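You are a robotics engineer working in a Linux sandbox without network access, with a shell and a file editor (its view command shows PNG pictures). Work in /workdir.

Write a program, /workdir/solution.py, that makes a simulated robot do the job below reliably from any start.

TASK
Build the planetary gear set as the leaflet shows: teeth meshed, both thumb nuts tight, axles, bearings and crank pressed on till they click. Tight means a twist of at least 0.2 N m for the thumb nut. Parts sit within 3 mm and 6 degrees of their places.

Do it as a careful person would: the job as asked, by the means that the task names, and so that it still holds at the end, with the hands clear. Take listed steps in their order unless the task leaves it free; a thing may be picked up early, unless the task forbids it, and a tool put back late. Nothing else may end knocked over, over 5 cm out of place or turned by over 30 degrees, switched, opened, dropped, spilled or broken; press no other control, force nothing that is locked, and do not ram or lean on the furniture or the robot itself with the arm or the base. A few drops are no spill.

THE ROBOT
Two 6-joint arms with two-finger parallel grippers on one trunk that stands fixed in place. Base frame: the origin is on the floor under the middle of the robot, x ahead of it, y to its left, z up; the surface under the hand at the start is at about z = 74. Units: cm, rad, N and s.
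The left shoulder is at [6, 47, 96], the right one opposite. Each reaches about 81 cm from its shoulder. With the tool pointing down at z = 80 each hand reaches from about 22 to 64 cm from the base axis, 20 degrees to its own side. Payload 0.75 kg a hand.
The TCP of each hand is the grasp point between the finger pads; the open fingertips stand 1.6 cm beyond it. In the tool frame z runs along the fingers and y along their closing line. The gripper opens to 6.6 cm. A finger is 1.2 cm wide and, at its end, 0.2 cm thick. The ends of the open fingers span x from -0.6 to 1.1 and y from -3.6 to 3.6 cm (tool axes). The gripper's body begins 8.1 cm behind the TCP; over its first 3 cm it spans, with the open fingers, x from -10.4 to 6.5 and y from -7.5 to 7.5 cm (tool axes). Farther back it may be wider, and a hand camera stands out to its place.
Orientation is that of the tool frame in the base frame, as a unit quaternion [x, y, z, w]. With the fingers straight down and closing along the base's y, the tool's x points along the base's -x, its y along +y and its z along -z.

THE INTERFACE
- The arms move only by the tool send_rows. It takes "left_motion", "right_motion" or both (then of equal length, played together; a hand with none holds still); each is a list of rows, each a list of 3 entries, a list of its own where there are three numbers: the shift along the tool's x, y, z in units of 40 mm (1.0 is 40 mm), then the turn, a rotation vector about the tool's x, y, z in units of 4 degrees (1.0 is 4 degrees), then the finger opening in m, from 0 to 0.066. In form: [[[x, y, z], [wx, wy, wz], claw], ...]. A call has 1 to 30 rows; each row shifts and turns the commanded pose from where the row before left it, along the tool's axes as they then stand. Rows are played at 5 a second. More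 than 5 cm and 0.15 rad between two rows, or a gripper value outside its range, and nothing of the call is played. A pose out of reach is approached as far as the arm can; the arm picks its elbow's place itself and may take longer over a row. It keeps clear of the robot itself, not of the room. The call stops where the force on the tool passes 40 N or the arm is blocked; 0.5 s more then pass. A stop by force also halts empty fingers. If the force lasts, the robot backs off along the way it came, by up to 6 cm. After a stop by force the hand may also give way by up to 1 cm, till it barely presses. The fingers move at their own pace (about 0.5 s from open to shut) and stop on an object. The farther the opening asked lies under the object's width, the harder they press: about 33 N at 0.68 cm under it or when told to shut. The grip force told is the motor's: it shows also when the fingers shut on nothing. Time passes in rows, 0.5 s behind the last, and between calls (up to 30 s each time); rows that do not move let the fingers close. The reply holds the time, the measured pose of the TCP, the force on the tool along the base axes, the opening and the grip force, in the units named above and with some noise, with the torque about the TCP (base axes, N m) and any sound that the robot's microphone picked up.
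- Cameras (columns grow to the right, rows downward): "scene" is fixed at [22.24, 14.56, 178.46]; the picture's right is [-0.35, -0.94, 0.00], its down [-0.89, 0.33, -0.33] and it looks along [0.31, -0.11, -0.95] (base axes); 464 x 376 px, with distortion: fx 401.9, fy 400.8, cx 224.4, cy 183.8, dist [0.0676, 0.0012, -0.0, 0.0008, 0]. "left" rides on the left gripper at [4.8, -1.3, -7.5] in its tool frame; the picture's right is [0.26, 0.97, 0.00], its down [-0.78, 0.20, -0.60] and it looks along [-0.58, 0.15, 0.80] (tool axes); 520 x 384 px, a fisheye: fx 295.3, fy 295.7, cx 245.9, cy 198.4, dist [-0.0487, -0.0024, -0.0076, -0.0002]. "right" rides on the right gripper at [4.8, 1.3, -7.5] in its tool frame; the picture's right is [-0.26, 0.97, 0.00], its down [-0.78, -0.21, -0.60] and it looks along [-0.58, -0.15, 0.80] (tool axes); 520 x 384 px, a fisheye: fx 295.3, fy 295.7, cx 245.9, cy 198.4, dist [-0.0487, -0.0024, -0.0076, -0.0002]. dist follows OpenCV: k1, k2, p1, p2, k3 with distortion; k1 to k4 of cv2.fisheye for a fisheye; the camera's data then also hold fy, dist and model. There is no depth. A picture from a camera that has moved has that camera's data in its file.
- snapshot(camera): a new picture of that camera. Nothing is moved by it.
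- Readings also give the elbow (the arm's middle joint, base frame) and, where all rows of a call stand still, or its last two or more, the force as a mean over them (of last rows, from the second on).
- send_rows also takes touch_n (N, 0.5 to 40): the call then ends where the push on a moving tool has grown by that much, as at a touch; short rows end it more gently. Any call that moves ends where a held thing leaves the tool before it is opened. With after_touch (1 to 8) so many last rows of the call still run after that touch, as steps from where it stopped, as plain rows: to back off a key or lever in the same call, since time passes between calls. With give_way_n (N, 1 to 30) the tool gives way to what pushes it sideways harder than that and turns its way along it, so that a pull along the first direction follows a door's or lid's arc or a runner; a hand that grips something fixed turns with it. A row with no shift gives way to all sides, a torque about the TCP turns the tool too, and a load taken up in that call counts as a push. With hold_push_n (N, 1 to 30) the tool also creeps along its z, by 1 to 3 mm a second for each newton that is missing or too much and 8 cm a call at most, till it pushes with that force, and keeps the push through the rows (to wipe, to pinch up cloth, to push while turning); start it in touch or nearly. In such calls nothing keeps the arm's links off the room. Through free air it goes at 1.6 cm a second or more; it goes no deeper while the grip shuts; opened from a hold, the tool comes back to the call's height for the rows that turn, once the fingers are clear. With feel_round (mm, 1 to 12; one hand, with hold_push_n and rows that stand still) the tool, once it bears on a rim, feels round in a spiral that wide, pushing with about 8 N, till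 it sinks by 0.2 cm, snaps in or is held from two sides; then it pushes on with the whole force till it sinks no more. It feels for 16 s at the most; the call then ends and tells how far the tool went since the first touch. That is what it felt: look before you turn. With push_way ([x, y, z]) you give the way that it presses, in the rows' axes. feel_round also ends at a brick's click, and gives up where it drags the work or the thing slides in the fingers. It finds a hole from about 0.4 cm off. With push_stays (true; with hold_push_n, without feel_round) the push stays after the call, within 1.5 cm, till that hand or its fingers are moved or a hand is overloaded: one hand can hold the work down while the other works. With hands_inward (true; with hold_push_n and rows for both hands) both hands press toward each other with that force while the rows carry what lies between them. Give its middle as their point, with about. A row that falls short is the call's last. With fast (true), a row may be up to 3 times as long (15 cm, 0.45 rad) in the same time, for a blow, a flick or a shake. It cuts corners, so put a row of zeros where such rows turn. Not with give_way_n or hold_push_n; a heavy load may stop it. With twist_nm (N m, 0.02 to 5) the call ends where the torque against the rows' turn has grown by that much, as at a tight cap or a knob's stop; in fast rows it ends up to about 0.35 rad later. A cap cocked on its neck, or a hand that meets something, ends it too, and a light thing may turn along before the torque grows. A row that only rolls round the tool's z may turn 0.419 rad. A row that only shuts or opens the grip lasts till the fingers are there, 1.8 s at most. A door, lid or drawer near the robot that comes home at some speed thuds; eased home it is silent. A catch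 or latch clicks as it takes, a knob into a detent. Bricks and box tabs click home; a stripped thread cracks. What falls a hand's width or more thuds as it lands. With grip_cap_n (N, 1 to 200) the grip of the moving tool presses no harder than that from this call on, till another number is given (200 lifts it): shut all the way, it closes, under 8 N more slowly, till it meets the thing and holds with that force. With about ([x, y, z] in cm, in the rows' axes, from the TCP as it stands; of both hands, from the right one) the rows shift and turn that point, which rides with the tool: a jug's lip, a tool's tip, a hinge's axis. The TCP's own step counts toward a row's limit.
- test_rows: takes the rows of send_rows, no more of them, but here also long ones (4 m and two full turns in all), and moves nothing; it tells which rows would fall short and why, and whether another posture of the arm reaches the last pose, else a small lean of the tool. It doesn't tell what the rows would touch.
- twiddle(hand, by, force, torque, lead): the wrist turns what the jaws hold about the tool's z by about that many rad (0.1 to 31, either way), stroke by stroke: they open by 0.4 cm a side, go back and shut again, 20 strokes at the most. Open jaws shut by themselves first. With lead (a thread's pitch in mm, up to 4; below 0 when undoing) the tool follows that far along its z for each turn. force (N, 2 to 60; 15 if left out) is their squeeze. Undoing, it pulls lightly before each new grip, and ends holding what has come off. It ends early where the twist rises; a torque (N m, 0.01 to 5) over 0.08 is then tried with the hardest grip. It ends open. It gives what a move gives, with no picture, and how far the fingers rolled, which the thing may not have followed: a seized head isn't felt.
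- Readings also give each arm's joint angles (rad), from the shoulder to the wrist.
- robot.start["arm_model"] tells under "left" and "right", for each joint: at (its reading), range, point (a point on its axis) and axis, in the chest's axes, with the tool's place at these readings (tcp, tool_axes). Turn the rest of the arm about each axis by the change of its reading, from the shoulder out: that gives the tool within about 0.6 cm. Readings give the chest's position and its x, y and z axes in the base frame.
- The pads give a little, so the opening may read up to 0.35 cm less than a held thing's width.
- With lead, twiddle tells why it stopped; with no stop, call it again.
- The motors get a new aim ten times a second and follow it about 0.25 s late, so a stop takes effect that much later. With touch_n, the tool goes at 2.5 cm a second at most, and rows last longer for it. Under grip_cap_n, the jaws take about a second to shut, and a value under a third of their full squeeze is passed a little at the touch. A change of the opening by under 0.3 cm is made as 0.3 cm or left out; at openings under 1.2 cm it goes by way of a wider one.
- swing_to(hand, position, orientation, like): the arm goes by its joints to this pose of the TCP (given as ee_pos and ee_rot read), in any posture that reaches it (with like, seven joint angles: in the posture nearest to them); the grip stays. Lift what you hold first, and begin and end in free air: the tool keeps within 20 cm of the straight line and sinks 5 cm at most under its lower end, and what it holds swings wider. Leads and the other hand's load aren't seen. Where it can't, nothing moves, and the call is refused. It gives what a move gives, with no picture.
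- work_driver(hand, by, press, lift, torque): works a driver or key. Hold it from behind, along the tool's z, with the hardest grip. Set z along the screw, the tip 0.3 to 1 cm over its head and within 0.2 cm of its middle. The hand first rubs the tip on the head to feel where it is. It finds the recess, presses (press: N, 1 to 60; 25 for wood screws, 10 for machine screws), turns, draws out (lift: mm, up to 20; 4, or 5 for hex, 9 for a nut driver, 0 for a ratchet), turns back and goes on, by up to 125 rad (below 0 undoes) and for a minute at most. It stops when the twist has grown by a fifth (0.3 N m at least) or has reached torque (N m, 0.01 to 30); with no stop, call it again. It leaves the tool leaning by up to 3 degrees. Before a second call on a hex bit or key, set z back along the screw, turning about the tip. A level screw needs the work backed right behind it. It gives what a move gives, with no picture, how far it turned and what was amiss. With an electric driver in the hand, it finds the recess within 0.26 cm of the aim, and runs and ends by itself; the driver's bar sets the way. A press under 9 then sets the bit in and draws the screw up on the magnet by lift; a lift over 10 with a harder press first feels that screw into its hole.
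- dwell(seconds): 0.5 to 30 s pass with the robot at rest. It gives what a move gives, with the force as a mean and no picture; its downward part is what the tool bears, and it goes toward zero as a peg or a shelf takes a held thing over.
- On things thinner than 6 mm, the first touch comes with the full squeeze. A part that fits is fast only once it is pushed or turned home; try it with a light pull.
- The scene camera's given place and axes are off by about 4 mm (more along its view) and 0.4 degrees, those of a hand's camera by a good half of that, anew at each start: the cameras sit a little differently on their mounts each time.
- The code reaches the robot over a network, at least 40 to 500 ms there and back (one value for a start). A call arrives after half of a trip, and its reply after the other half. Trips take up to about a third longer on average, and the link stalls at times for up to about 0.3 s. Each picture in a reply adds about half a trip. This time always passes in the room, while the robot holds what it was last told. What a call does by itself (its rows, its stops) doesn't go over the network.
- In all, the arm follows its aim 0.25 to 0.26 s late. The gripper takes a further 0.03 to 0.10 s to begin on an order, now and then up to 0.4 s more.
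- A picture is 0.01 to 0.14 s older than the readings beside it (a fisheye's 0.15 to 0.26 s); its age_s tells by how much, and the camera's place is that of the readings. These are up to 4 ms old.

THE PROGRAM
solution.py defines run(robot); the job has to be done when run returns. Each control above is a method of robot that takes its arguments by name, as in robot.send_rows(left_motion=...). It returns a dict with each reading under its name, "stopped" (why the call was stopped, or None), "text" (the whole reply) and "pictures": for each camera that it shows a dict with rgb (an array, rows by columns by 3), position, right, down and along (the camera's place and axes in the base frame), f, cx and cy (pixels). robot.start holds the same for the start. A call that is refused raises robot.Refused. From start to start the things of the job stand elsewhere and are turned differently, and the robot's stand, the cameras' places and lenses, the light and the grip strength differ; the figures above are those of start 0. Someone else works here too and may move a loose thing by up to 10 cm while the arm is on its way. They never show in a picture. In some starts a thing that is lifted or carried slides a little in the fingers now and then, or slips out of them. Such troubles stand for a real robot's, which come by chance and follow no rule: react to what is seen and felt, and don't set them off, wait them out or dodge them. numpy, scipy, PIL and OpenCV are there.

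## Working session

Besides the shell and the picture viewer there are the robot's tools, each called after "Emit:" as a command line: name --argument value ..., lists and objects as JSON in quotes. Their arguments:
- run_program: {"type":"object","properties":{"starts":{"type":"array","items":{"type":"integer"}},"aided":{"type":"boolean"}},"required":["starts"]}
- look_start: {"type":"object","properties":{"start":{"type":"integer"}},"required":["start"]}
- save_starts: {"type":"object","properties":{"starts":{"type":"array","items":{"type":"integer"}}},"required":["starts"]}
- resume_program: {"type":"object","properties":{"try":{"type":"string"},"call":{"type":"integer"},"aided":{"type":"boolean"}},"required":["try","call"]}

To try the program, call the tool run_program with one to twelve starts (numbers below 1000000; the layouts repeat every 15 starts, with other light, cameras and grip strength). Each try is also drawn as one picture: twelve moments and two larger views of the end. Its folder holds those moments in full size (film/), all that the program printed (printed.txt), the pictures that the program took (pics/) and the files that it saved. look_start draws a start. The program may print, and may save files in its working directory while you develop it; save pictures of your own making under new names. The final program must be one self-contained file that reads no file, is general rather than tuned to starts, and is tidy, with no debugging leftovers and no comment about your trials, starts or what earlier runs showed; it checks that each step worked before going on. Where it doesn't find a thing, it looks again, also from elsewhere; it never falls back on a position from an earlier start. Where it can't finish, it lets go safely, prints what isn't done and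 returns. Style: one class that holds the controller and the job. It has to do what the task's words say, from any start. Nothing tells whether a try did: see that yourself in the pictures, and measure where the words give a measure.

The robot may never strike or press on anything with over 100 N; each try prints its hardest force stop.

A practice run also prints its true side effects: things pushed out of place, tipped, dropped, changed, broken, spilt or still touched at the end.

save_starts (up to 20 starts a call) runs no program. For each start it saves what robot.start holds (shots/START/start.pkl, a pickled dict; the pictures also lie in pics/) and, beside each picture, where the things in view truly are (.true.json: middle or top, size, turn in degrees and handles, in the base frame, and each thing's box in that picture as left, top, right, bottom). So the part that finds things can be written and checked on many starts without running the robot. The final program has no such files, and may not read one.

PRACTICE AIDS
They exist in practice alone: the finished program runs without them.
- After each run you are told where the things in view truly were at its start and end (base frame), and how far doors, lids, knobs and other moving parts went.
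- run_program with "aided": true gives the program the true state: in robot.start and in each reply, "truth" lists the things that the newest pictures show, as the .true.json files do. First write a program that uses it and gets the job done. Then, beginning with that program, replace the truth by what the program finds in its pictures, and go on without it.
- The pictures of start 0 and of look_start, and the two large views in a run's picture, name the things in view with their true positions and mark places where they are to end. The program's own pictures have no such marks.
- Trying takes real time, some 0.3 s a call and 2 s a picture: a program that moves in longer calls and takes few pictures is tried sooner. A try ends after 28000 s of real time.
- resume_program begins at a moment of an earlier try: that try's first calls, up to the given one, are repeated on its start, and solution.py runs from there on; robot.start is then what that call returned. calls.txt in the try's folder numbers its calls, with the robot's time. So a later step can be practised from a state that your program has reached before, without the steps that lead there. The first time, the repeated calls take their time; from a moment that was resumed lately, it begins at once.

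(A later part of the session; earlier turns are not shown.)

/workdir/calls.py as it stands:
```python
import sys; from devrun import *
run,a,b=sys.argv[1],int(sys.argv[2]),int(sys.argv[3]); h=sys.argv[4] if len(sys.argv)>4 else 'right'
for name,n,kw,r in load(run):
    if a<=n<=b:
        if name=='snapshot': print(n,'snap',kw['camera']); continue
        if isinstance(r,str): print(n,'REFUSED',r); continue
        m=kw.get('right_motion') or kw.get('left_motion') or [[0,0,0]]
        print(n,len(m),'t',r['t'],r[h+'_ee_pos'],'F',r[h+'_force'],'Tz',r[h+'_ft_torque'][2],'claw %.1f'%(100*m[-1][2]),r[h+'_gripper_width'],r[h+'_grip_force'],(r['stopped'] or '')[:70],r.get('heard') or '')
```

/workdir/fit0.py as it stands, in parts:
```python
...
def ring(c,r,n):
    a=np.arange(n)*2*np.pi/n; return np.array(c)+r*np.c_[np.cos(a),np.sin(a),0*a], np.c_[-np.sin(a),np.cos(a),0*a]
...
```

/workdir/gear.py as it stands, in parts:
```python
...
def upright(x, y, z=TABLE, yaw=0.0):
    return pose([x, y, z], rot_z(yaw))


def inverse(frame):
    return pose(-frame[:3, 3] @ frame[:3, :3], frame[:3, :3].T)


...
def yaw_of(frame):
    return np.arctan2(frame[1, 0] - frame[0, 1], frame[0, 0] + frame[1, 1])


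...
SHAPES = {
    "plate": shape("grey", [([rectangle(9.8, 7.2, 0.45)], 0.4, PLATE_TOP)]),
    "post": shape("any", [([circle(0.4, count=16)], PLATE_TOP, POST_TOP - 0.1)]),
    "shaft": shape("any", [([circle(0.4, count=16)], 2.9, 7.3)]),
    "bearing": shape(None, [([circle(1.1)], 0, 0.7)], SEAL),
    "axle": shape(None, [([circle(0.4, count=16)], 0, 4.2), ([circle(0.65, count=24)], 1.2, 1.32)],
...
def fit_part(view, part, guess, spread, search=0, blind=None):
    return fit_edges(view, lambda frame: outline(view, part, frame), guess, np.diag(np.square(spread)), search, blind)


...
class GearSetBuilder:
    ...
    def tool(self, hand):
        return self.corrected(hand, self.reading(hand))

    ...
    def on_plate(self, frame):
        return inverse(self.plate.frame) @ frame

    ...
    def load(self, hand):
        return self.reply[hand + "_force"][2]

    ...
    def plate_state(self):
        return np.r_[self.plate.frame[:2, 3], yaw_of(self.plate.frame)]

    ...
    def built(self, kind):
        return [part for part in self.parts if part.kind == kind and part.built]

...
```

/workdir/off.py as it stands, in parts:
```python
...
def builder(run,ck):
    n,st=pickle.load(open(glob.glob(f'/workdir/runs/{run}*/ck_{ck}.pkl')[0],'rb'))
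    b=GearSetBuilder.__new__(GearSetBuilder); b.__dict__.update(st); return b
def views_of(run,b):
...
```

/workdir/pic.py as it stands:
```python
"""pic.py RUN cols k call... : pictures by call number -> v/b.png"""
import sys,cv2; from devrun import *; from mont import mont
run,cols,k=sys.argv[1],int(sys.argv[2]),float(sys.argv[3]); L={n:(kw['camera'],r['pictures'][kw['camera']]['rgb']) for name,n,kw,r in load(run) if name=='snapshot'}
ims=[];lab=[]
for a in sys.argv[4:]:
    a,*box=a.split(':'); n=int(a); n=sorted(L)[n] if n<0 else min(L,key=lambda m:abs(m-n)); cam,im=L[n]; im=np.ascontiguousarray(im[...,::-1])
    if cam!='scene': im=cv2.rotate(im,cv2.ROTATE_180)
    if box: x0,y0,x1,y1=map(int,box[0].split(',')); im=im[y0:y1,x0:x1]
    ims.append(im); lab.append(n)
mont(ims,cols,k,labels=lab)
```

View /workdir/v/b.png

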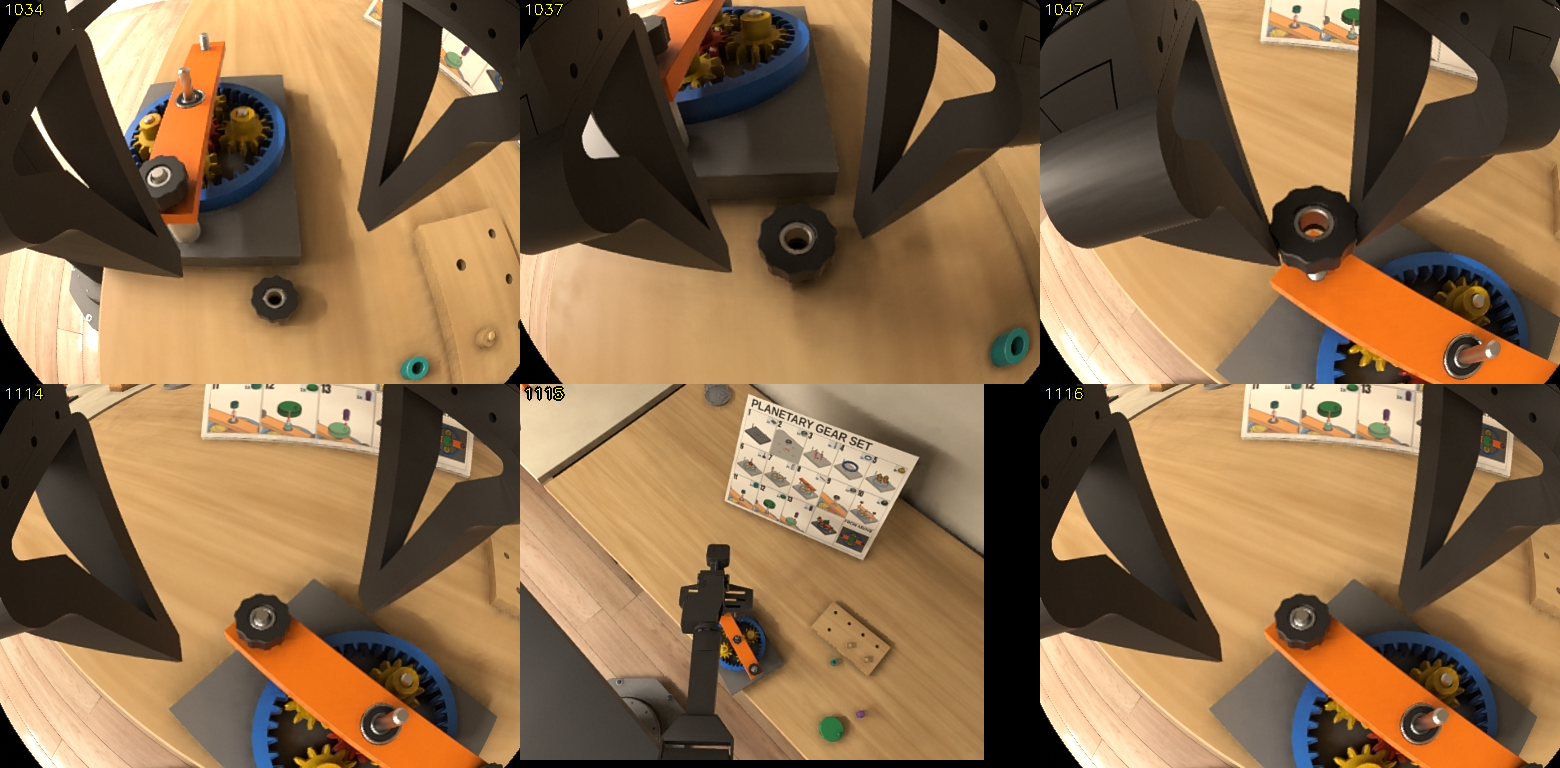

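```bash
cd /workdir && python3 - <<'EOF'
from off import *
for ck in ('site','12','14','15'):
    b=builder('038_start8',ck); print(ck,b.plate_state()*[1,1,57.3],b.front)
EOF
grep -A400 '===== 5 ' runs/038_start20/say.txt | grep -v '^ *[~^]\|File' | cut -c1-120 | awk '/rub/{n++; if(n%4)next} {print}' | head -90
```

```text
site [ 46.79 -16.66 -91.98] 37.82754606673415
12 [ 46.67 -16.56 -92.4 ] 37.82754606673415
14 [ 46.71 -16.57 -92.44] 37.82754606673415
15 [ 46.58 -16.74 -93.33] 37.82754606673415
===== 5 ring 436 617
    pass ring 7.31 
    spot ring 0.91 194 [0.6 1.  0.1] [-0.1 -0.  -0.1] 
    spot ring 0.87 90 [-0.1  0.5 -0. ] [-0.3 -0.   0.1] 
    gripped ring [-0.1 -0.  -0.3] 1.3 0.0 
    fetch ring 7.47 
    spot ring 0.88 177 [-1.7 -0.5  0.4] [ 0.   0.2 -0.3] 
    spot ring 0.86 81 [0.2 0.3 0.1] [-0.   0.1  9.7] 
    gripped ring [ 0.   1.8 -0.4] 1.27 0.0 
    spot plate 0.76 264 [-0.6 -0.  -0.7] [ 0.  -0.   0.3] [0.1 0.1 0.3] 
    held ring 0.78 57 [-0.5 -0.4 -0.7] [-0.3  0.5  0.5] 0.77 56 [-0.5 -0.4 -0.7] [-0.3  0.6  0.5] 
    spot plate 0.78 146 [ 0.1 -0.2  0.1] [-0.1  0.  -0.1] [0.1 0.1 0.1] 
    held ring 0.78 57 [-0.1 -0.   0. ] [-0.   0.1  0. ] 0.78 57 [-0.1 -0.   0.1] [-0.   0.1  0. ] 
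    spot plate 0.86 336 [-0.2 -0.2 -0.4] [ 0.  -0.2  0.1] [0.1 0.1 0.3] 
    spot ring 0.89 246 [ 1.5 -5.1  0.5] [-0.   0.   0.5] 
    OFF ring [4.7 2.4 0.5] 
CHECKPOINT 5 492
===== 6 planet 492 687
    pass planet 6.78 
    spot planet 0.9 83 [ 1.  0. -1.] [-0.1 -0.4  0.5] 
    spot planet 0.88 74 [ 0.5  0.3 -0.8] [-0.1 -0.2 -0.3] 
    gripped planet [ 0.8 -0.9  0.5] 1.59 16.0 
    fetch planet 7.36 
    spot planet 0.85 87 [-0.9  1.3 -0.4] [ 0.1 -0.3 31.7] 
    spot planet 0.86 76 [ 0.1  0.4 -0. ] [ 0.  -0.1 -0.9] 
    gripped planet [-0.3 -1.6 -0.4] 1.66 8.0 
    phases [-5.] 
    spot plate 0.88 178 [ 0.1  0.4 -0.3] [ 0.1 -0.1 -0. ] [0.1 0.1 0.2] 
    held planet 0.8 55 [ 0.2 -0.3 -0.2] [-0.1 -0.2 -0.7] 0.79 54 [ 0.2 -0.5 -0.2] [ 0.3 -0.2 -0.4] 
    spot ring 0.81 134 [-0.1  0.   0.3] [ 0.1 -0.2 10. ] 
    phases [-5.3] 
    rub [ 0.2  0.  -0.9] [-0.6  0.7 -0.5] [ 0.  -0.2  1.4] 
    entered planet True 
    slide [ 0.4  0.  13.1] [1.1 0.7 1.9] 
    slide [0.  0.2 1.8] [-0.1  0.2  2.5] 
    slide [-0.4  0.3  0.3] [0.  0.5 0.8] 
    slid 0.03 
    spot plate 0.91 296 [ 0.  -0.5 -0. ] [-0.  0. -0.] [0.1 0.1 0.3] 
    spot planet 0.8 77 [0.1 0.  0.7] [ 0.  -0.2  0.2] 
    OFF planet [-0.   0.1  0.7] 
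CHECKPOINT 6 549
===== 7 planet 549 764
    pass planet 6.8 
    spot planet 0.91 81 [ 0.8  0.3 -0.8] [-0.2 -0.3 -0.3] 
    spot planet 0.93 75 [ 1.1 -0.3 -1.1] [-0.1 -0.2  0.1] 
    gripped planet [-0.2 -0.5 -0.5] 1.59 20.0 
    fetch planet 7.33 
    spot planet 0.89 91 [-0.9  1.3 -0.5] [ 0.1 -0.3  0.6] 
    spot planet 0.86 78 [ 0.  -0.  -0.1] [-0.  -0.2 -0.6] 
    gripped planet [ 1.2  0.7 -0.3] 1.66 8.0 
    phases [10.1] 
    spot plate 0.91 169 [-0.5  0.3 -0.3] [-0.2  0.1 -0.1] [0.1 0.1 0.3] 
    held planet 0.82 56 [-0.6 -0.5 -0.4] [ 0.2 -0.5 -0.6] 0.82 56 [-0.7 -0.5 -0.2] [ 0.2 -0.5 -0.6] 
    spot ring 0.93 151 [ 0.3  0.1 -0. ] [0.  0.2 0.3] 
    phases [10.2] 
    rub [ 2.1 -0.7  0. ] [ 0.1  0.3 -0.2] [-4.5 -3.6  2.3] 
    entered planet True 
    slide [-0.  -0.5 13.6] [-3.1 -3.6  6.7] 
    slide [-0.2 -1.4 12.9] [-4.5 -4.   5.2] 
    slide [ 1.2 -1.  12.5] [-10.6  -7.2  22.4] 
    slide [ 0.2 -1.  12.1] [-2.6 -1.2  9.5] 
    slide [-0.4 -1.5 11.8] [-5.3 -3.3  8.3] 
    slide [-0.6 -1.5 11.7] [-2.3 -1.5  9.9] 
    slide [-0.8 -1.8 11.7] [-2.7 -2.   9.1] 
    slid 1.17 
    phases [10.2] 
    spot plate 0.88 161 [-0.1  0.2 -0. ] [-0.3 -0.1 -0.1] [0.1 0.1 0.3] 
    held planet 0.68 46 [-0.9 -0.6 -0.2] [ 0.5 -1.2 -7.2] 0.74 50 [-1.3 -0.4 -0.4] [ 0.3 -3.  -7.9] 
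    spot ring 0.88 147 [ 0.3  0.8 -0.2] [0.1 0.3 1. ] 
    phases [12.8] 
    rub [-1.1  0.4  1.9] [-0.4  0.6  0.3] [-2.  -1.5  0.6] 
    rub [-0.1 -0.7 -5.3] [-0.3  0.6 -0. ] [-2.2 -3.   0.5] 
    entered planet True 
    slide [ 0.4  0.1 15.2] [-1.7 -1.6  6.1] 
    slide [ 0.9  0.3 11.4] [-6.  -4.5 13.7] 
    slide [ 0.9  0.2 11.3] [ 1.5  0.5 10.7] 
    slide [ 0.8  0.3 11.4] [ 0.2 -0.2  9.5] 
    slide [ 0.5  0.3 11.4] [-1.9 -2.   8.5] 
    slide [ 0.6  0.2 11.4] [ 0.4 -0.6 11.5] 
    slide [ 0.8  0.2 11.4] [ 2.8  1.4 11.9] 
    slid 1.14 
    phases [12.8] 
    spot plate 0.86 162 [ 0.3 -0.  -0.6] [-0.1 -0.1  0.1] [0.1 0.1 0.2] 
    held planet 0.83 58 [-0.9  0.3 -0. ] [-1.4 -3.4 -3.5] 0.84 59 [-1.   0.3 -0. ] [-1.4 -3.7 -3.6] 
    spot ring 0.86 148 [-0.1  0.1  0.3] [-0.3 -0.1 -0.1] 
    phases [12.7] 
    rub [-0.8  0.3 -0. ] [-0.4  0.1  0.1] [-1.3 -0.1  2.7] 
    rub [ 0.3 -0.2 -2.4] [-0.4  0.   0.2] [2.4 2.7 1.2] 
    entered planet True 
    slide [-0.6 -0.1 12.8] [-1.6 -1.2  4.1] 
```

```bash
cd /workdir && grep 'OFF ring' runs/038_*/say.txt runs/037_*/say.txt | cut -c1-70; python3 calls.py 038_start20 474 492 | cut -c1-130; python3 - <<'EOF'
from off import *
for s in (20,2,4,9,10,13,8,12):
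    b=builder(f'038_start{s}/'[:-1] if s!=2 else '038_start2/../038_start2'[:10],'5') if s!=2 else None
EOF
grep -n 'OFF' runs/038_start{4,9,10,13,8}/say.txt | awk '{$1="";print}' | sort | awk '{k=$2; $1="";$2=""; a[k]=a[k] $0} END{for(k in a) print k, a[k]}' | tr -s ' '
```

```text
runs/038_start10/say.txt:    OFF ring [-0.2  1.4  0.4] 
runs/038_start12/say.txt:    OFF ring [-0.2  0.2  0.5] 
runs/038_start13/say.txt:    OFF ring [3.  2.7 0.7] 
runs/038_start2/say.txt:    OFF ring [-0.   0.2  0.6] 
runs/038_start20/say.txt:    OFF ring [4.7 2.4 0.5] 
runs/038_start4/say.txt:    OFF ring [-0.3  0.7  0.4] 
runs/038_start8/say.txt:    OFF ring [-1.5 -0.3  0.5] 
runs/038_start9/say.txt:    OFF ring [ 0.3 -0.   0.3] 
runs/037_start1/say.txt:    OFF ring [0.5 1.  0.8] 
runs/037_start4/say.txt:    OFF ring [-0.8 -1.   0.6] 
runs/037_start9/say.txt:    OFF ring [-0.4  0.4  0.4] 
474 13 t 868.1 [51.57, -24.42, 88.76] F [3.4, 1.8, -0.9] Tz 0.0 claw 0.0 1.27 32.7  
475 3 t 869.6 [51.48, -24.76, 85.41] F [0.8, 1.1, 1.5] Tz -0.02 claw 0.0 1.27 32.8  
476 1 t 870.7 [51.42, -24.81, 85.25] F [-0.6, 0.4, 0.9] Tz -0.02 claw 0.0 1.27 32.9  
477 snap right
478 4 t 873.1 [51.44, -24.59, 78.85] F [1.0, -0.4, 1.5] Tz 0.0 claw 0.0 1.27 32.9  
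479 1 t 874.2 [51.42, -24.59, 78.81] F [0.8, 0.2, -0.1] Tz 0.03 claw 0.0 1.27 33.2  
480 snap right
481 4 t 876.6 [51.27, -24.59, 78.05] F [-2.7, -1.5, 1.0] Tz -0.01 claw 0.0 1.27 32.7  
482 4 t 878.4 [51.44, -24.59, 77.96] F [2.0, 0.3, 0.4] Tz -0.02 claw 0.0 1.27 32.9  
483 4 t 880.1 [51.41, -24.47, 77.96] F [0.5, -0.1, -0.2] Tz -0.01 claw 0.0 1.27 33.1  
484 4 t 881.8 [51.43, -24.45, 77.94] F [0.6, 1.1, 4.0] Tz 0.04 claw 0.0 1.27 32.9  
485 4 t 883.5 [51.31, -24.72, 77.92] F [-2.3, -1.1, 0.2] Tz 0.02 claw 0.0 1.27 33.5  
486 6 t 885.7 [51.35, -24.71, 77.89] F [-1.4, -0.1, -0.8] Tz 0.01 claw 0.0 1.27 32.6  
487 1 t 886.8 [51.4, -24.74, 77.88] F [-0.2, 1.0, 0.2] Tz -0.02 claw 2.3 2.29 0.1  
488 5 t 888.7 [51.5, -24.74, 80.29] F [0.2, 0.7, -3.1] Tz 0.0 claw 2.3 2.29 0.0  
489 3 t 890.2 [51.59, -24.74, 86.43] F [0.8, -0.1, -2.4] Tz 0.02 claw 2.3 2.29 0.1  
490 5 t 892.1 [45.87, -21.21, 86.66] F [4.4, 2.8, -0.9] Tz -0.01 claw 6.6 6.6 0.0  
491 1 t 893.2 [45.85, -21.22, 86.66] F [3.5, 3.2, -2.0] Tz -0.03 claw 6.6 6.6 0.1  
492 snap right
nut [ 0. 0.2 -1.2] [ 0.1 -0.1 -1.1] [ 0.1 0.5 -0.3] [ 0.2 -0.4 -0.3] [ 0.2 0.3 -0.7] [ 0.5 -0.1 -0.9] [ 0.8 -0.1 -1.1] [-0.2 0.2 -1.6] [-0.3 -0.3 -0.9]
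axle None None None None None None None None None None None None None None None None None None None None
ring [ 0.3 -0. 0.3] [-0.2 1.4 0.4] [-0.3 0.7 0.4] [-1.5 -0.3 0.5] [3. 2.7 0.7]
bearing [ 0. -0. -0.5] [ 0.1 -0.1 -0.6] [ 0.1 0.2 -0.5] [ 0.2 -0.6 0.2] [ 0.4 -0.4 -0. ] [-0.1 -0.2 -0.7] [-0.1 0. -0.7] [-0.2 -0.1 -0.7] [-0.2 0.5 -1.6] [-0.5 -0.3 -0.2]
sun [ 0.1 -0.1 -1.3] [ 0.2 -0. -2.5] [-0. -0.1 -0.9] [-0.1 -0.3 -1. ] [-0.2 0.1 -0.7]
knob [-0.4 0.2 -2. ] [-0.5 0. -2.6] [-0.9 -0. 1.6] [-0.9 -0.4 2.2]
crank [ 0.1 0. -1.9] [-0.4 -0.4 -1.7] [-0.7 -0.2 -1.8] [-0.8 -0.2 -1.6]
bridge [ 0.1 -0.1 0. ] [-0. 0.1 1.6] [-0.1 -0. 1.1] [-0.3 -0.1 -0.1] [0. 0. 0.]
planet [ 0. -0. 0.4] [ 0. -0. 0.5] [-0.1 -0. 1.1] [-0.1 -0.1 0.5] [-0.1 0. 0.8] [-0.1 0. 1.8] [-0.1 0.1 2. ] [-0.2 -0. 0.6] [-0.2 0. 1.5] [-0.2 0.1 0.3] [-0.3 0. 0.5] [-0.3 0.1 0.8] [-0.4 -0.2 1.4] [-0.4 0.1 1.2] [-0.4 0.1 1.3] [0. 0. 0.7] [0. 0. 1.3] [0.1 0. 0.7] [0.2 0.1 1.1] [0.3 0.2 0.8]
sleeve [ 0.1 -0.1 -0.7] [ 0.2 0. -0. ] [ 0.2 0.1 -0.2] [-0. -0.1 0.1] [-0. -0.1 1.5] [-0.2 0. 1. ] [0. 0.1 1. ] [0.1 0. 0.9] [0.3 0. 0.2] [0.4 0.1 0.8]
collar [-0. -0.1 -0.6] [-0. 0. 0.1] [-0.2 -0. 0.9] [-0.5 -0.4 1. ]
```

```bash
cd /workdir && python3 - <<'EOF'
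from off import *
for s in (20,13,10,8,4):
    run=f'038_start{s}'; b=builder(run,'5'); L=load(run)
    n5=pickle.load(open(f'runs/{run}/ck_5.pkl','rb'))[0]
    V=[(n,mk) for mk,(n) in zip(views_of(run,b),[n for name,n,kw,r in L if name=='snapshot']) if n<=n5][-2:]
    v=V[0][1](); ring=b.built('ring')[0]
    f=fit_part(v,SHAPES['ring'],b.plate.frame@upright(0,0,2.8,yaw_of(b.on_plate(ring.frame))),[.4,.4,.4,.02,.02,.1],8)
    held=inverse(v['tool'])@f[0]; print(s,f[1],'held',held[:3,3],'final off',10*b.on_plate(ring.frame)[:2,3])
    for name,n,kw,r in L:
        if V[0][0]<n<V[1][0]-2 and name!='snapshot':
            b.reply=r; fr=b.on_plate(b.tool('right')@held); print('  ',n,10*(fr[:3,3]-[0,0,1.8]),'grip at',b.on_plate(b.tool('right'))[:2,3],r['right_gripper_width'],r['right_force'])
    del L
EOF
python3 pic.py 038_start20 2 1.3 480 492
```

```text
20 0.7808219178082192 held [0.29 5.85 2.15] final off [4.71 2.37]
   481 [ 0.3  -1.21  2.74] grip at [4.31 3.86] 1.27 [-2.7, -1.5, 1.0]
   482 [0.07 0.45 2.  ] grip at [4.29 4.04] 1.27 [2.0, 0.3, 0.4]
   483 [-1.13  0.07  1.97] grip at [4.18 3.99] 1.27 [0.5, -0.1, -0.2]
   484 [-1.32  0.27  1.61] grip at [4.16 4.  ] 1.27 [0.6, 1.1, 4.0]
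   485 [ 1.62 -0.71  1.46] grip at [4.43 3.93] 1.27 [-2.3, -1.1, 0.2]
   486 [ 1.25 -0.11  1.36] grip at [4.42 3.97] 1.27 [-1.4, -0.1, -0.8]
   487 [1.58 0.4  0.99] grip at [4.44 4.02] 2.29 [-0.2, 1.0, 0.2]
   488 [ 1.15  1.29 25.11] grip at [4.4  4.11] 2.29 [0.2, 0.7, -3.1]
   489 [ 0.37  2.12 86.25] grip at [4.34 4.17] 2.29 [0.8, -0.1, -2.4]
13 0.8421052631578947 held [0.29 5.87 2.19] final off [2.97 2.73]
   416 [ 2.17 -1.02  3.04] grip at [4.48 3.91] 1.29 [1.9, 0.5, -0.5]
   417 [-0.32  0.14  2.19] grip at [4.25 4.  ] 1.29 [1.5, 0.9, 0.2]
   418 [ 0.01 -0.22  2.  ] grip at [4.28 3.97] 1.29 [0.0, -0.2, 3.0]
   419 [ 0.74 -0.33  1.71] grip at [4.36 3.95] 1.29 [-3.2, -1.3, 1.3]
   420 [-0.29 -0.15  2.02] grip at [4.23 4.01] 1.29 [-2.3, -0.2, 3.1]
   421 [-0.33  0.16  1.83] grip at [4.25 4.01] 1.29 [-2.8, 0.0, 2.6]
   422 [-0.17  0.26  1.62] grip at [4.27 4.02] 1.29 [-2.2, -0.9, 0.7]
   423 [-0.35  0.37  1.73] grip at [4.26 4.03] 2.28 [-3.2, -0.4, 0.3]
   424 [-0.25  0.9  24.77] grip at [4.29 4.05] 2.28 [-0.4, -0.1, -2.4]
   425 [-0.29  1.08 84.92] grip at [4.3  4.05] 2.28 [0.0, 0.6, -2.0]
10 0.8604651162790697 held [0.27 5.87 1.99] final off [-0.24  1.43]
   432 [ 1.02 -1.16  2.98] grip at [3.8  4.41] 1.29 [-0.2, -0.7, -0.2]
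   433 [-0.07 -0.25  2.12] grip at [3.68 4.5 ] 1.29 [0.5, -0.8, 0.9]
   434 [-0.19 -0.56 -0.03] grip at [3.66 4.47] 1.29 [-2.9, -1.8, 1.8]
   435 [-0.29 -0.08 -0.09] grip at [3.66 4.52] 1.29 [-3.4, -2.9, 2.2]
   436 [ 0.05 -0.12  0.01] grip at [3.64 4.54] 1.29 [-0.4, -0.7, 3.7]
   437 [-0.2   2.25  0.1 ] grip at [3.65 4.75] 1.29 [1.3, 0.8, 3.4]
   438 [-0.2   2.25 -0.  ] grip at [3.65 4.75] 1.29 [-2.0, -1.4, 1.5]
   439 [-0.48  2.35 -0.08] grip at [3.65 4.74] 2.31 [0.9, 1.7, 1.0]
   440 [-1.09  2.48 21.61] grip at [3.62 4.74] 2.31 [2.7, 1.9, -2.4]
   441 [-0.79  1.74 85.55] grip at [3.68 4.64] 2.31 [1.3, 0.5, -1.5]
8 0.8269230769230769 held [0.46 5.87 2.31] final off [-1.51 -0.34]
   439 [ 0.1  -1.13  3.12] grip at [3.77 4.38] 1.3 [-0.5, 0.0, 1.7]
   440 [-1.29  0.41  2.53] grip at [3.65 4.52] 1.3 [-2.6, -1.3, 0.5]
   441 [-0.55  0.26  1.01] grip at [3.72 4.5 ] 1.3 [-2.1, -0.3, 1.7]
   442 [-1.26  1.42  1.26] grip at [3.67 4.6 ] 1.3 [0.4, 0.5, 0.9]
   443 [ 0.18 -0.67  0.46] grip at [3.8  4.42] 1.3 [-1.2, -1.4, 1.4]
   444 [-0.56  0.26  0.13] grip at [3.73 4.49] 1.3 [-1.1, -1.5, 2.9]
   445 [-2.14  0.95  0.01] grip at [3.57 4.56] 1.3 [0.3, -0.1, 0.8]
   446 [-1.96  0.86  0.02] grip at [3.59 4.55] 1.3 [-2.6, -0.4, 1.3]
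   447 [-2.39  0.48  0.19] grip at [3.55 4.53] 2.3 [-0.8, -0.1, 1.2]
   448 [-2.1  -1.35 22.62] grip at [3.58 4.36] 2.3 [0.4, 0.6, -2.4]
   449 [-1.13 -2.03 82.93] grip at [3.67 4.3 ] 2.3 [0.3, -0.2, -2.5]
4 0.8494623655913979 held [0.3  5.88 2.26] final off [-0.29  0.73]
   460 [ 0.36 -2.57  2.45] grip at [ 4.06 -4.53] 1.28 [-2.1, -2.0, -0.3]
   461 [ 0.33 -0.92  1.39] grip at [ 4.09 -4.35] 1.28 [-3.1, -1.5, 1.6]
   462 [1.63 3.27 2.11] grip at [ 4.22 -3.97] 1.28 [0.3, 1.1, 3.1]
   463 [ 2.05 -1.11  1.  ] grip at [ 4.23 -4.4 ] 1.28 [0.3, 1.2, 2.4]
   464 [ 1.54 -0.81  0.8 ] grip at [ 4.21 -4.34] 1.28 [-1.8, -1.3, 2.3]
   465 [1.26 1.38 1.15] grip at [ 4.19 -4.14] 1.28 [-0.4, -0.4, 5.4]
   466 [1.5  1.79 1.14] grip at [ 4.2  -4.11] 1.28 [-3.1, -0.7, 2.9]
   467 [1.72 2.16 1.03] grip at [ 4.19 -4.1 ] 2.29 [-0.4, 0.6, 1.0]
   468 [ 1.66  2.28 23.14] grip at [ 4.15 -4.13] 2.29 [-0.1, -0.4, -2.2]
   469 [ 1.43  1.79 83.25] grip at [ 4.09 -4.22] 2.29 [1.0, 0.5, -3.0]
```

View /workdir/v/b.png

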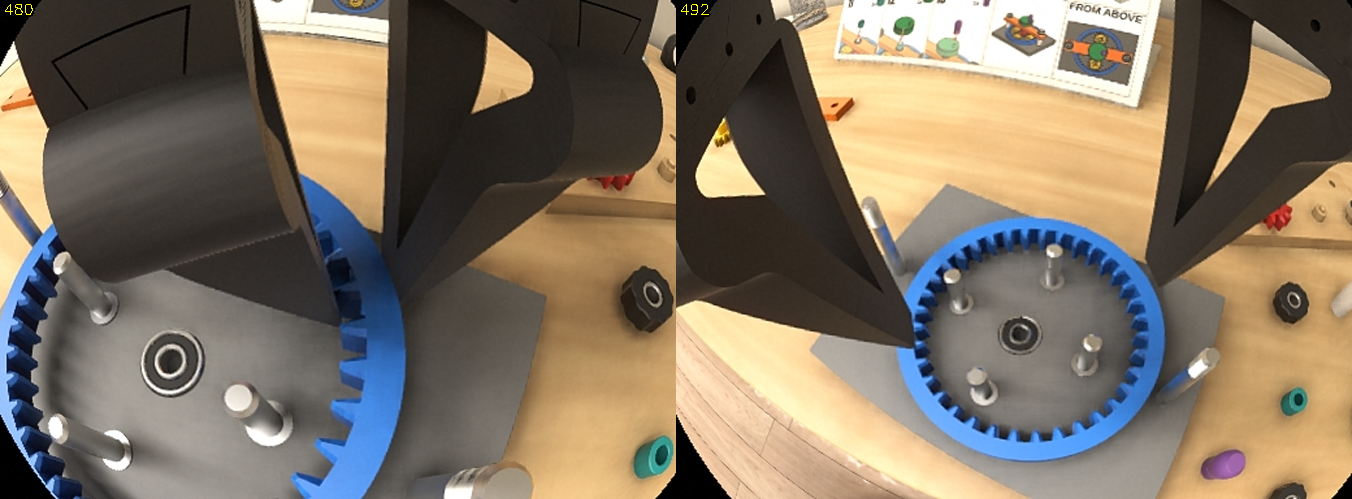

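```bash
cd /workdir && for s in 9 20; do grep -B4 -A12 'slipped' runs/038_start$s/say.txt | cut -c1-130 | head -22; python3 - <<EOF
from devrun import *
L=load('038_start$s')
for i,(name,n,kw,r) in enumerate(L):
    if isinstance(r,dict) and r.get('stopped') and 'left the tool' in r['stopped']:
        for name,n,kw,r in L[i-4:i+1]:
            if name!='snapshot': print(n,len(kw.get('right_motion',[])),r['t'],r['right_ee_pos'],r['right_force'],r['right_gripper_width'],r['right_grip_force'],r['stopped'],r.get('heard'))
        print([n for name,n,kw,r in L[i:i+25] if name=='snapshot'])
EOF
done
```

```text
    spot crank 0.96 73 [ 0.5 -2.9 -0.4] [-0.  -0.1  0. ] 
    spot crank 0.83 63 [ 0.4 -0.2 -1.2] [ 0.  -0.1  0. ] 
    gripped crank [ 0.8 -0.6  0.4] 5.12 0.0 
    STOPPED stopped in row 5 (right hand): the held thing left the tool; the commanded pose is now the measured one stopped in row
    MISHAP the crank slipped out of the fingers stopped in row 5 (right hand): the held thing left the tool; the commanded pose is
    spot crank 1.0 67 [-0.7 -0.7 -0.1] [-0.  0. -0.] 
    spot crank 0.76 13 [ 2.1 12.   0.6] [ 0. -0.  0.] 
    stock crank [-5.  43.9] 
    spot knob 0.98 94 [-0.5 -0.3 -0.2] [-0.  -0.1  0. ] 
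    stock knob [-0.2  0. ] 
    fetch crank 8.0 
    spot crank 0.93 71 [ 1.   0.7 -0.4] [ 0.1 -0.  -0. ] 
    spot crank 0.78 59 [ 0.8  0.2 -1.5] [ 0.1 -0.1  0. ] 
    gripped crank [ 0.2 -0.1  0.5] 5.24 0.0 
    spot plate 0.75 97 [-0.1 -0.   0.6] [-0.2 -0.  -0. ] [0.2 0.1 0.3] 
    held crank 0.79 49 [ 0.3 -0.1  0.2] [ 0.4 -1.7 -0. ] 0.77 48 [ 0.2 -0.   0.3] [ 0.9 -2.6 -0. ] 
    rub [-1.8 -0.1  0.8] [ 0.3 -1.   0.3] [-4.8 -3.  -0.6] 
1148 4 1760.9 [46.16, -40.04, 76.22] [0.0, 0.3, 2.3] 6.61 0.1 None None
1149 4 1762.3 [46.02, -39.89, 76.05] [-0.7, 0.4, 1.1] 6.61 0.1 None None
1150 1 1763.8 [46.05, -39.8, 76.08] [-1.0, -0.2, 3.0] 5.12 33.1 None None
1151 7 1765.8 [46.37, -39.62, 78.55] [0.2, -0.5, -3.2] 5.12 33.3 None None
1152 5 1767.5 [46.62, -39.67, 88.3] [-0.9, 0.0, -2.5] 0.0 17.1 stopped in row 5 (right hand): the held thing left the tool; the commanded pose is now the measured one None
[1156, 1160, 1163, 1173]
    spot sleeve 0.99 95 [-0.5 -0.3 -0.1] [-0.1  0.  -0. ] 
    spot sleeve 0.91 87 [ 0.2 -0.  -0.2] [ 0.1 -0.  -0. ] 
    gripped sleeve [-0.9 -0.6 -0.9] 1.69 8.0 
    STOPPED stopped in row 4 (right hand): the held thing left the tool; the commanded pose is now the measured one stopped in row
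    MISHAP the sleeve slipped out of the fingers stopped in row 4 (right hand): the held thing left the tool; the commanded pose i
    spot ring 0.0 0 [0. 0. 0.] [0. 0. 0.] 
    spot sun 0.83 38 [ 0.2 -0.3  0. ] [-0.  -0.   8.1] 
    stock sun [-1.7  0.9] 
    spot crank 1.0 76 [ 0.2  0.6 -0. ] [-0.1 -0.   0. ] 
    spot crank 0.0 0 [0. 0. 0.] [0. 0. 0.] 
    stock crank [-0.4  1. ] 
    spot collar 1.0 68 [-0.2  0.5 -0.1] [-0.1 -0.  -0. ] 
    spot collar 0.47 9 [-2.2  0.3  0.1] [ 0.  0. -0.] 
    stock collar [ 0.7 -1. ] 
    spot nut 0.96 77 [-0.2  0.1  0.9] [-0.  -0.  -8.3] 
    stock nut [-5.2  0.5] 
    spot sleeve 0.0 0 [0. 0. 0.] [0. 0. 0.] 
125 4 236.9 [57.53, -24.59, 77.59] [-2.6, -1.2, 0.5] 3.56 0.0 None None
126 4 238.7 [57.64, -24.54, 77.48] [-3.9, -2.1, 1.6] 3.56 0.1 None None
127 1 240.0 [57.66, -24.58, 77.47] [-3.3, -2.2, 2.1] 1.69 32.9 None None
128 7 242.3 [57.38, -24.71, 79.29] [0.2, 0.2, -2.3] 1.69 32.9 None None
129 4 244.2 [57.2, -24.95, 87.87] [0.7, 0.0, -2.1] 0.0 25.4 stopped in row 4 (right hand): the held thing left the tool; the commanded pose is now the measured one None
[133, 137, 140]
```

```bash
cd /workdir && python3 - <<'EOF'
import re,glob,numpy as np
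for f in sorted(glob.glob('runs/03[78]_*/say.txt')):
    for l in open(f):
        if l.startswith('    held'):
            k=l.split()[1]; x=[float(a) for a in re.findall(r'-?\d+\.?\d*',l)][:16]
            s0,s1=x[0],x[8]; w=np.array(x[10:13]); r=np.array(x[13:16])
            if k not in('axle',) and (np.abs(w).max()>2.2 or max(s0,s1)<0.55 or np.abs(r[:2]).max()>4): print(f[5:16],l.strip()[5:115])
EOF
grep -c . runs/038_*/say.txt | tr '\n' ' '; grep -h 'entered.* False' runs/03[78]*/say.txt | sort | uniq -c
```

```text
037_start1/ sleeve 0.66 39 [ 0.1  0.1 -1. ] [ 0.1 -0.1  0. ] 0.71 41 [ 0.7  0.2 -2.8] [ 0.3 -0.3 -0. ]
037_start1/ sleeve 0.64 38 [-0.   0.1 -0.6] [-0.5  0.2 -0. ] 0.69 42 [ 0.9  0.4 -3.1] [-0.4  0.1  0. ]
037_start1/ bridge 0.45 38 [-0.4  0.  -0.1] [-0.8 -0.4 -0.5] 0.42 35 [-2.8 -0.1  1. ] [-0.6  0.1 -0.4]
037_start1/ bridge 0.45 39 [-0.4  0.  -0.3] [-0.8 -0.1 -0.3] 0.45 38 [-2.2 -0.1  0.8] [-0.5  0.2 -0.3]
037_start1/ bearing 0.71 36 [-1.2  0.2  0.3] [-0.6 -1.1  0. ] 0.9 47 [-3.3 -0.4  3.8] [-0.4 -4.9 -0. ]
037_start1/ collar 0.43 20 [-0.2  0.6 -1.3] [-1.1  0.1  0. ] 0.34 14 [-2.3 -1.1 -8.3] [  1.  -17.2   0. ]
037_start1/ knob 0.89 41 [-0.3 -0.6  0.3] [-0.4 -0.1 -0. ] 0.88 35 [ 0.6 -0.2 -3.1] [-0.5 -3.  -0. ]
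037_start3/ bearing 0.88 44 [-0.2  0.2  0.2] [-0.2 -0.6  0. ] 0.91 48 [-2.7 -0.4  4. ] [-1.6 -6.  -0. ]
037_start4/ bearing 0.9 45 [-1.2  0.3  1. ] [-2.5 -1.1 -0. ] 0.88 44 [-2.3  0.   2.8] [-2.5 -3.2 -0. ]
037_start4/ sun 0.67 35 [-0.2  0.2  0.4] [ 0.1 -0.7 -0.5] 0.67 35 [-1.4  0.4  0.4] [-0.8 -4.5 -1.1]
runs/038_start10/say.txt:802 runs/038_start11/say.txt:327 runs/038_start12/say.txt:554 runs/038_start13/say.txt:760 runs/038_start14/say.txt:338 runs/038_start2/say.txt:721 runs/038_start20/say.txt:512 runs/038_start4/say.txt:806 runs/038_start6/say.txt:293 runs/038_start7/say.txt:289 runs/038_start8/say.txt:736 runs/038_start9/say.txt:771 Traceback (most recent call last):
  File "<stdin>", line 6, in <module>
IndexError: list index out of range
```

```bash
cd /workdir && cat > slides.py <<'EOF'
import re,glob,numpy as np,sys
for f in sorted(glob.glob(f'runs/{sys.argv[1]}_*/say.txt')):
    for l in open(f):
        if l.startswith('    held'):
            k=l.split()[1]; x=[float(a) for a in re.findall(r'-?\d+\.?\d*',l)][:16]
            if len(x)<16: print(f[5:16],l.strip()); continue
            s0,s1=x[0],x[8]; w=np.array(x[10:13]); r=np.array(x[13:16])
            if k not in('axle',) and (np.abs(w).max()>3.3 or max(s0,s1)<0.55 or np.abs(r[:2]).max()>5.5): print(f[9:16],l.strip()[5:115])
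EOF
python3 slides.py 038
```

```text
start10 bridge 0.49 41 [-0.2 -0.   0. ] [-0.7 -0.4 -0. ] 0.49 41 [-1.  -0.1  0.4] [-0.5 -0.2  0. ]
start10 bridge 0.51 42 [-0.1 -0.   0.2] [-0.7 -0.1 -0. ] 0.46 39 [-0.8 -0.1  0.4] [-0.4  0.1  0. ]
start10 bridge 0.53 44 [-0.1 -0.1  0.1] [-0.5 -0.7  0.1] 0.53 44 [-0.3 -0.1  0.2] [-0.5 -0.7  0. ]
start10 bearing 0.73 36 [-0.8  0.1  0.1] [-0.5 -0.5 -0. ] 0.78 40 [-2.8 -0.4  3.5] [-0.7 -4.4 -0. ]
start10 collar 0.53 24 [-0.2  0.4 -0. ] [-1.5  1.4  0. ] 0.42 16 [ -0.6  -0.4 -10.5] [  1.5 -10.9   0. ]
start11 bearing 0.9 44 [-0.3  0.2  0.4] [-0.  -0.9  0. ] 0.87 45 [-2.5 -0.6  3.9] [-0.3 -5.5 -0. ]
038_start12 held = self.fetch(part, self.plate.frame @ pose(lowest))
start13 collar 0.72 31 [ 0.  -0.1  0.1] [ 1.6 -0.5 -0. ] 0.35 15 [-4.5 -1.6 -0. ] [ 1.2 -7.2  0. ]
start2/ sleeve 0.53 34 [-0.1  0.1 -0.2] [-0.2 -0.   0. ] 0.53 34 [-0.1  0.1 -0.2] [-0.1  0.1  0. ]
start2/ collar 0.48 22 [ 0.3 -0.1  1.6] [-0.6  0.2  0. ] 0.46 18 [-0.4 -0.7 -7.8] [  0.8 -11.5   0. ]
038_start20 held = self.lay_ring(part, held, seat) if kind == "ring" else self.insert(part, held, lowest, mouth)
start4/ bridge 0.52 45 [-0.1  0.1  0.1] [-0.  -0.6  0. ] 0.53 46 [-0.   0.1  0.2] [-0.1 -0.7  0. ]
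start4/ bearing 0.72 34 [-1.   0.5  0.6] [-2.2 -0.8 -0. ] 0.75 38 [-2.7  0.   3.5] [-1.9 -3.9 -0. ]
start4/ collar 0.44 19 [-0.4  0.2  0.3] [ 0.2 -0.1  0. ] 0.38 16 [-2.  -0.8 -6.1] [-1.3  2.2  0. ]
start9/ bridge 0.53 46 [ 0.2 -0.1  1.7] [-0.3 -0.3 -0.1] 0.53 46 [ 0.3 -0.1  1.8] [-0.3 -0.4 -0.1]
start9/ bearing 0.78 38 [-0.2 -0.   1.6] [-0.3 -1.3  0. ] 0.85 44 [-2.1 -0.4  4.7] [-0.7 -4.5 -0. ]
```

```bash
cd /workdir && python3 - <<'EOF'
from devrun import *
L=load('037_start3')
for i,(name,n,kw,r) in enumerate(L):
    if isinstance(r,dict) and r.get('stopped') and 'left the tool' in r['stopped']:
        for name,n,kw,r in L[i-3:i+1]:
            if name!='snapshot': print(n,len(kw.get('right_motion',[])),r['t'],r['right_ee_pos'],r['right_force'],r['right_gripper_width'],r['right_grip_force'],(r['stopped'] or '')[:30],r.get('heard'))
        print([n for name,n,kw,r in L[i:i+16] if name=='snapshot'])
EOF
python3 pic.py 037_start3 3 1.0 248 252 256 && cp v/b.png v/a.png; python3 pic.py 038_start20 3 1.0 133 137 140; python3 -c "
import cv2,numpy as np
cv2.imwrite('/workdir/v/b.png',np.vstack([cv2.imread('/workdir/v/a.png'),cv2.imread('/workdir/v/b.png')]))"
```

```text
180 6 313.2 [47.54, -17.84, 79.32] [-2.2, -0.3, 0.9] 2.03 32.9  None
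181 1 314.2 [47.54, -17.84, 79.3] [-1.1, -1.5, 1.4] 2.03 33.1  None
183 4 316.2 [47.83, -17.78, 78.66] [-0.8, -1.4, 1.6] 0.0 25.2 stopped in row 4 (right hand): None
[188, 192, 195]
241 7 396.1 [66.49, -37.65, 79.68] [1.4, 0.3, -3.5] 0.67 33.1  None
242 4 397.6 [66.35, -37.77, 87.94] [0.2, 0.1, -2.5] 0.67 32.7  None
243 20 402.4 [47.47, -22.0, 89.25] [5.2, 2.7, -0.9] 0.67 33.0  None
244 6 404.4 [47.09, -21.79, 80.91] [0.1, -0.4, 2.9] 0.0 25.4 stopped in row 6 (right hand): None
[249, 252, 255, 258]
```

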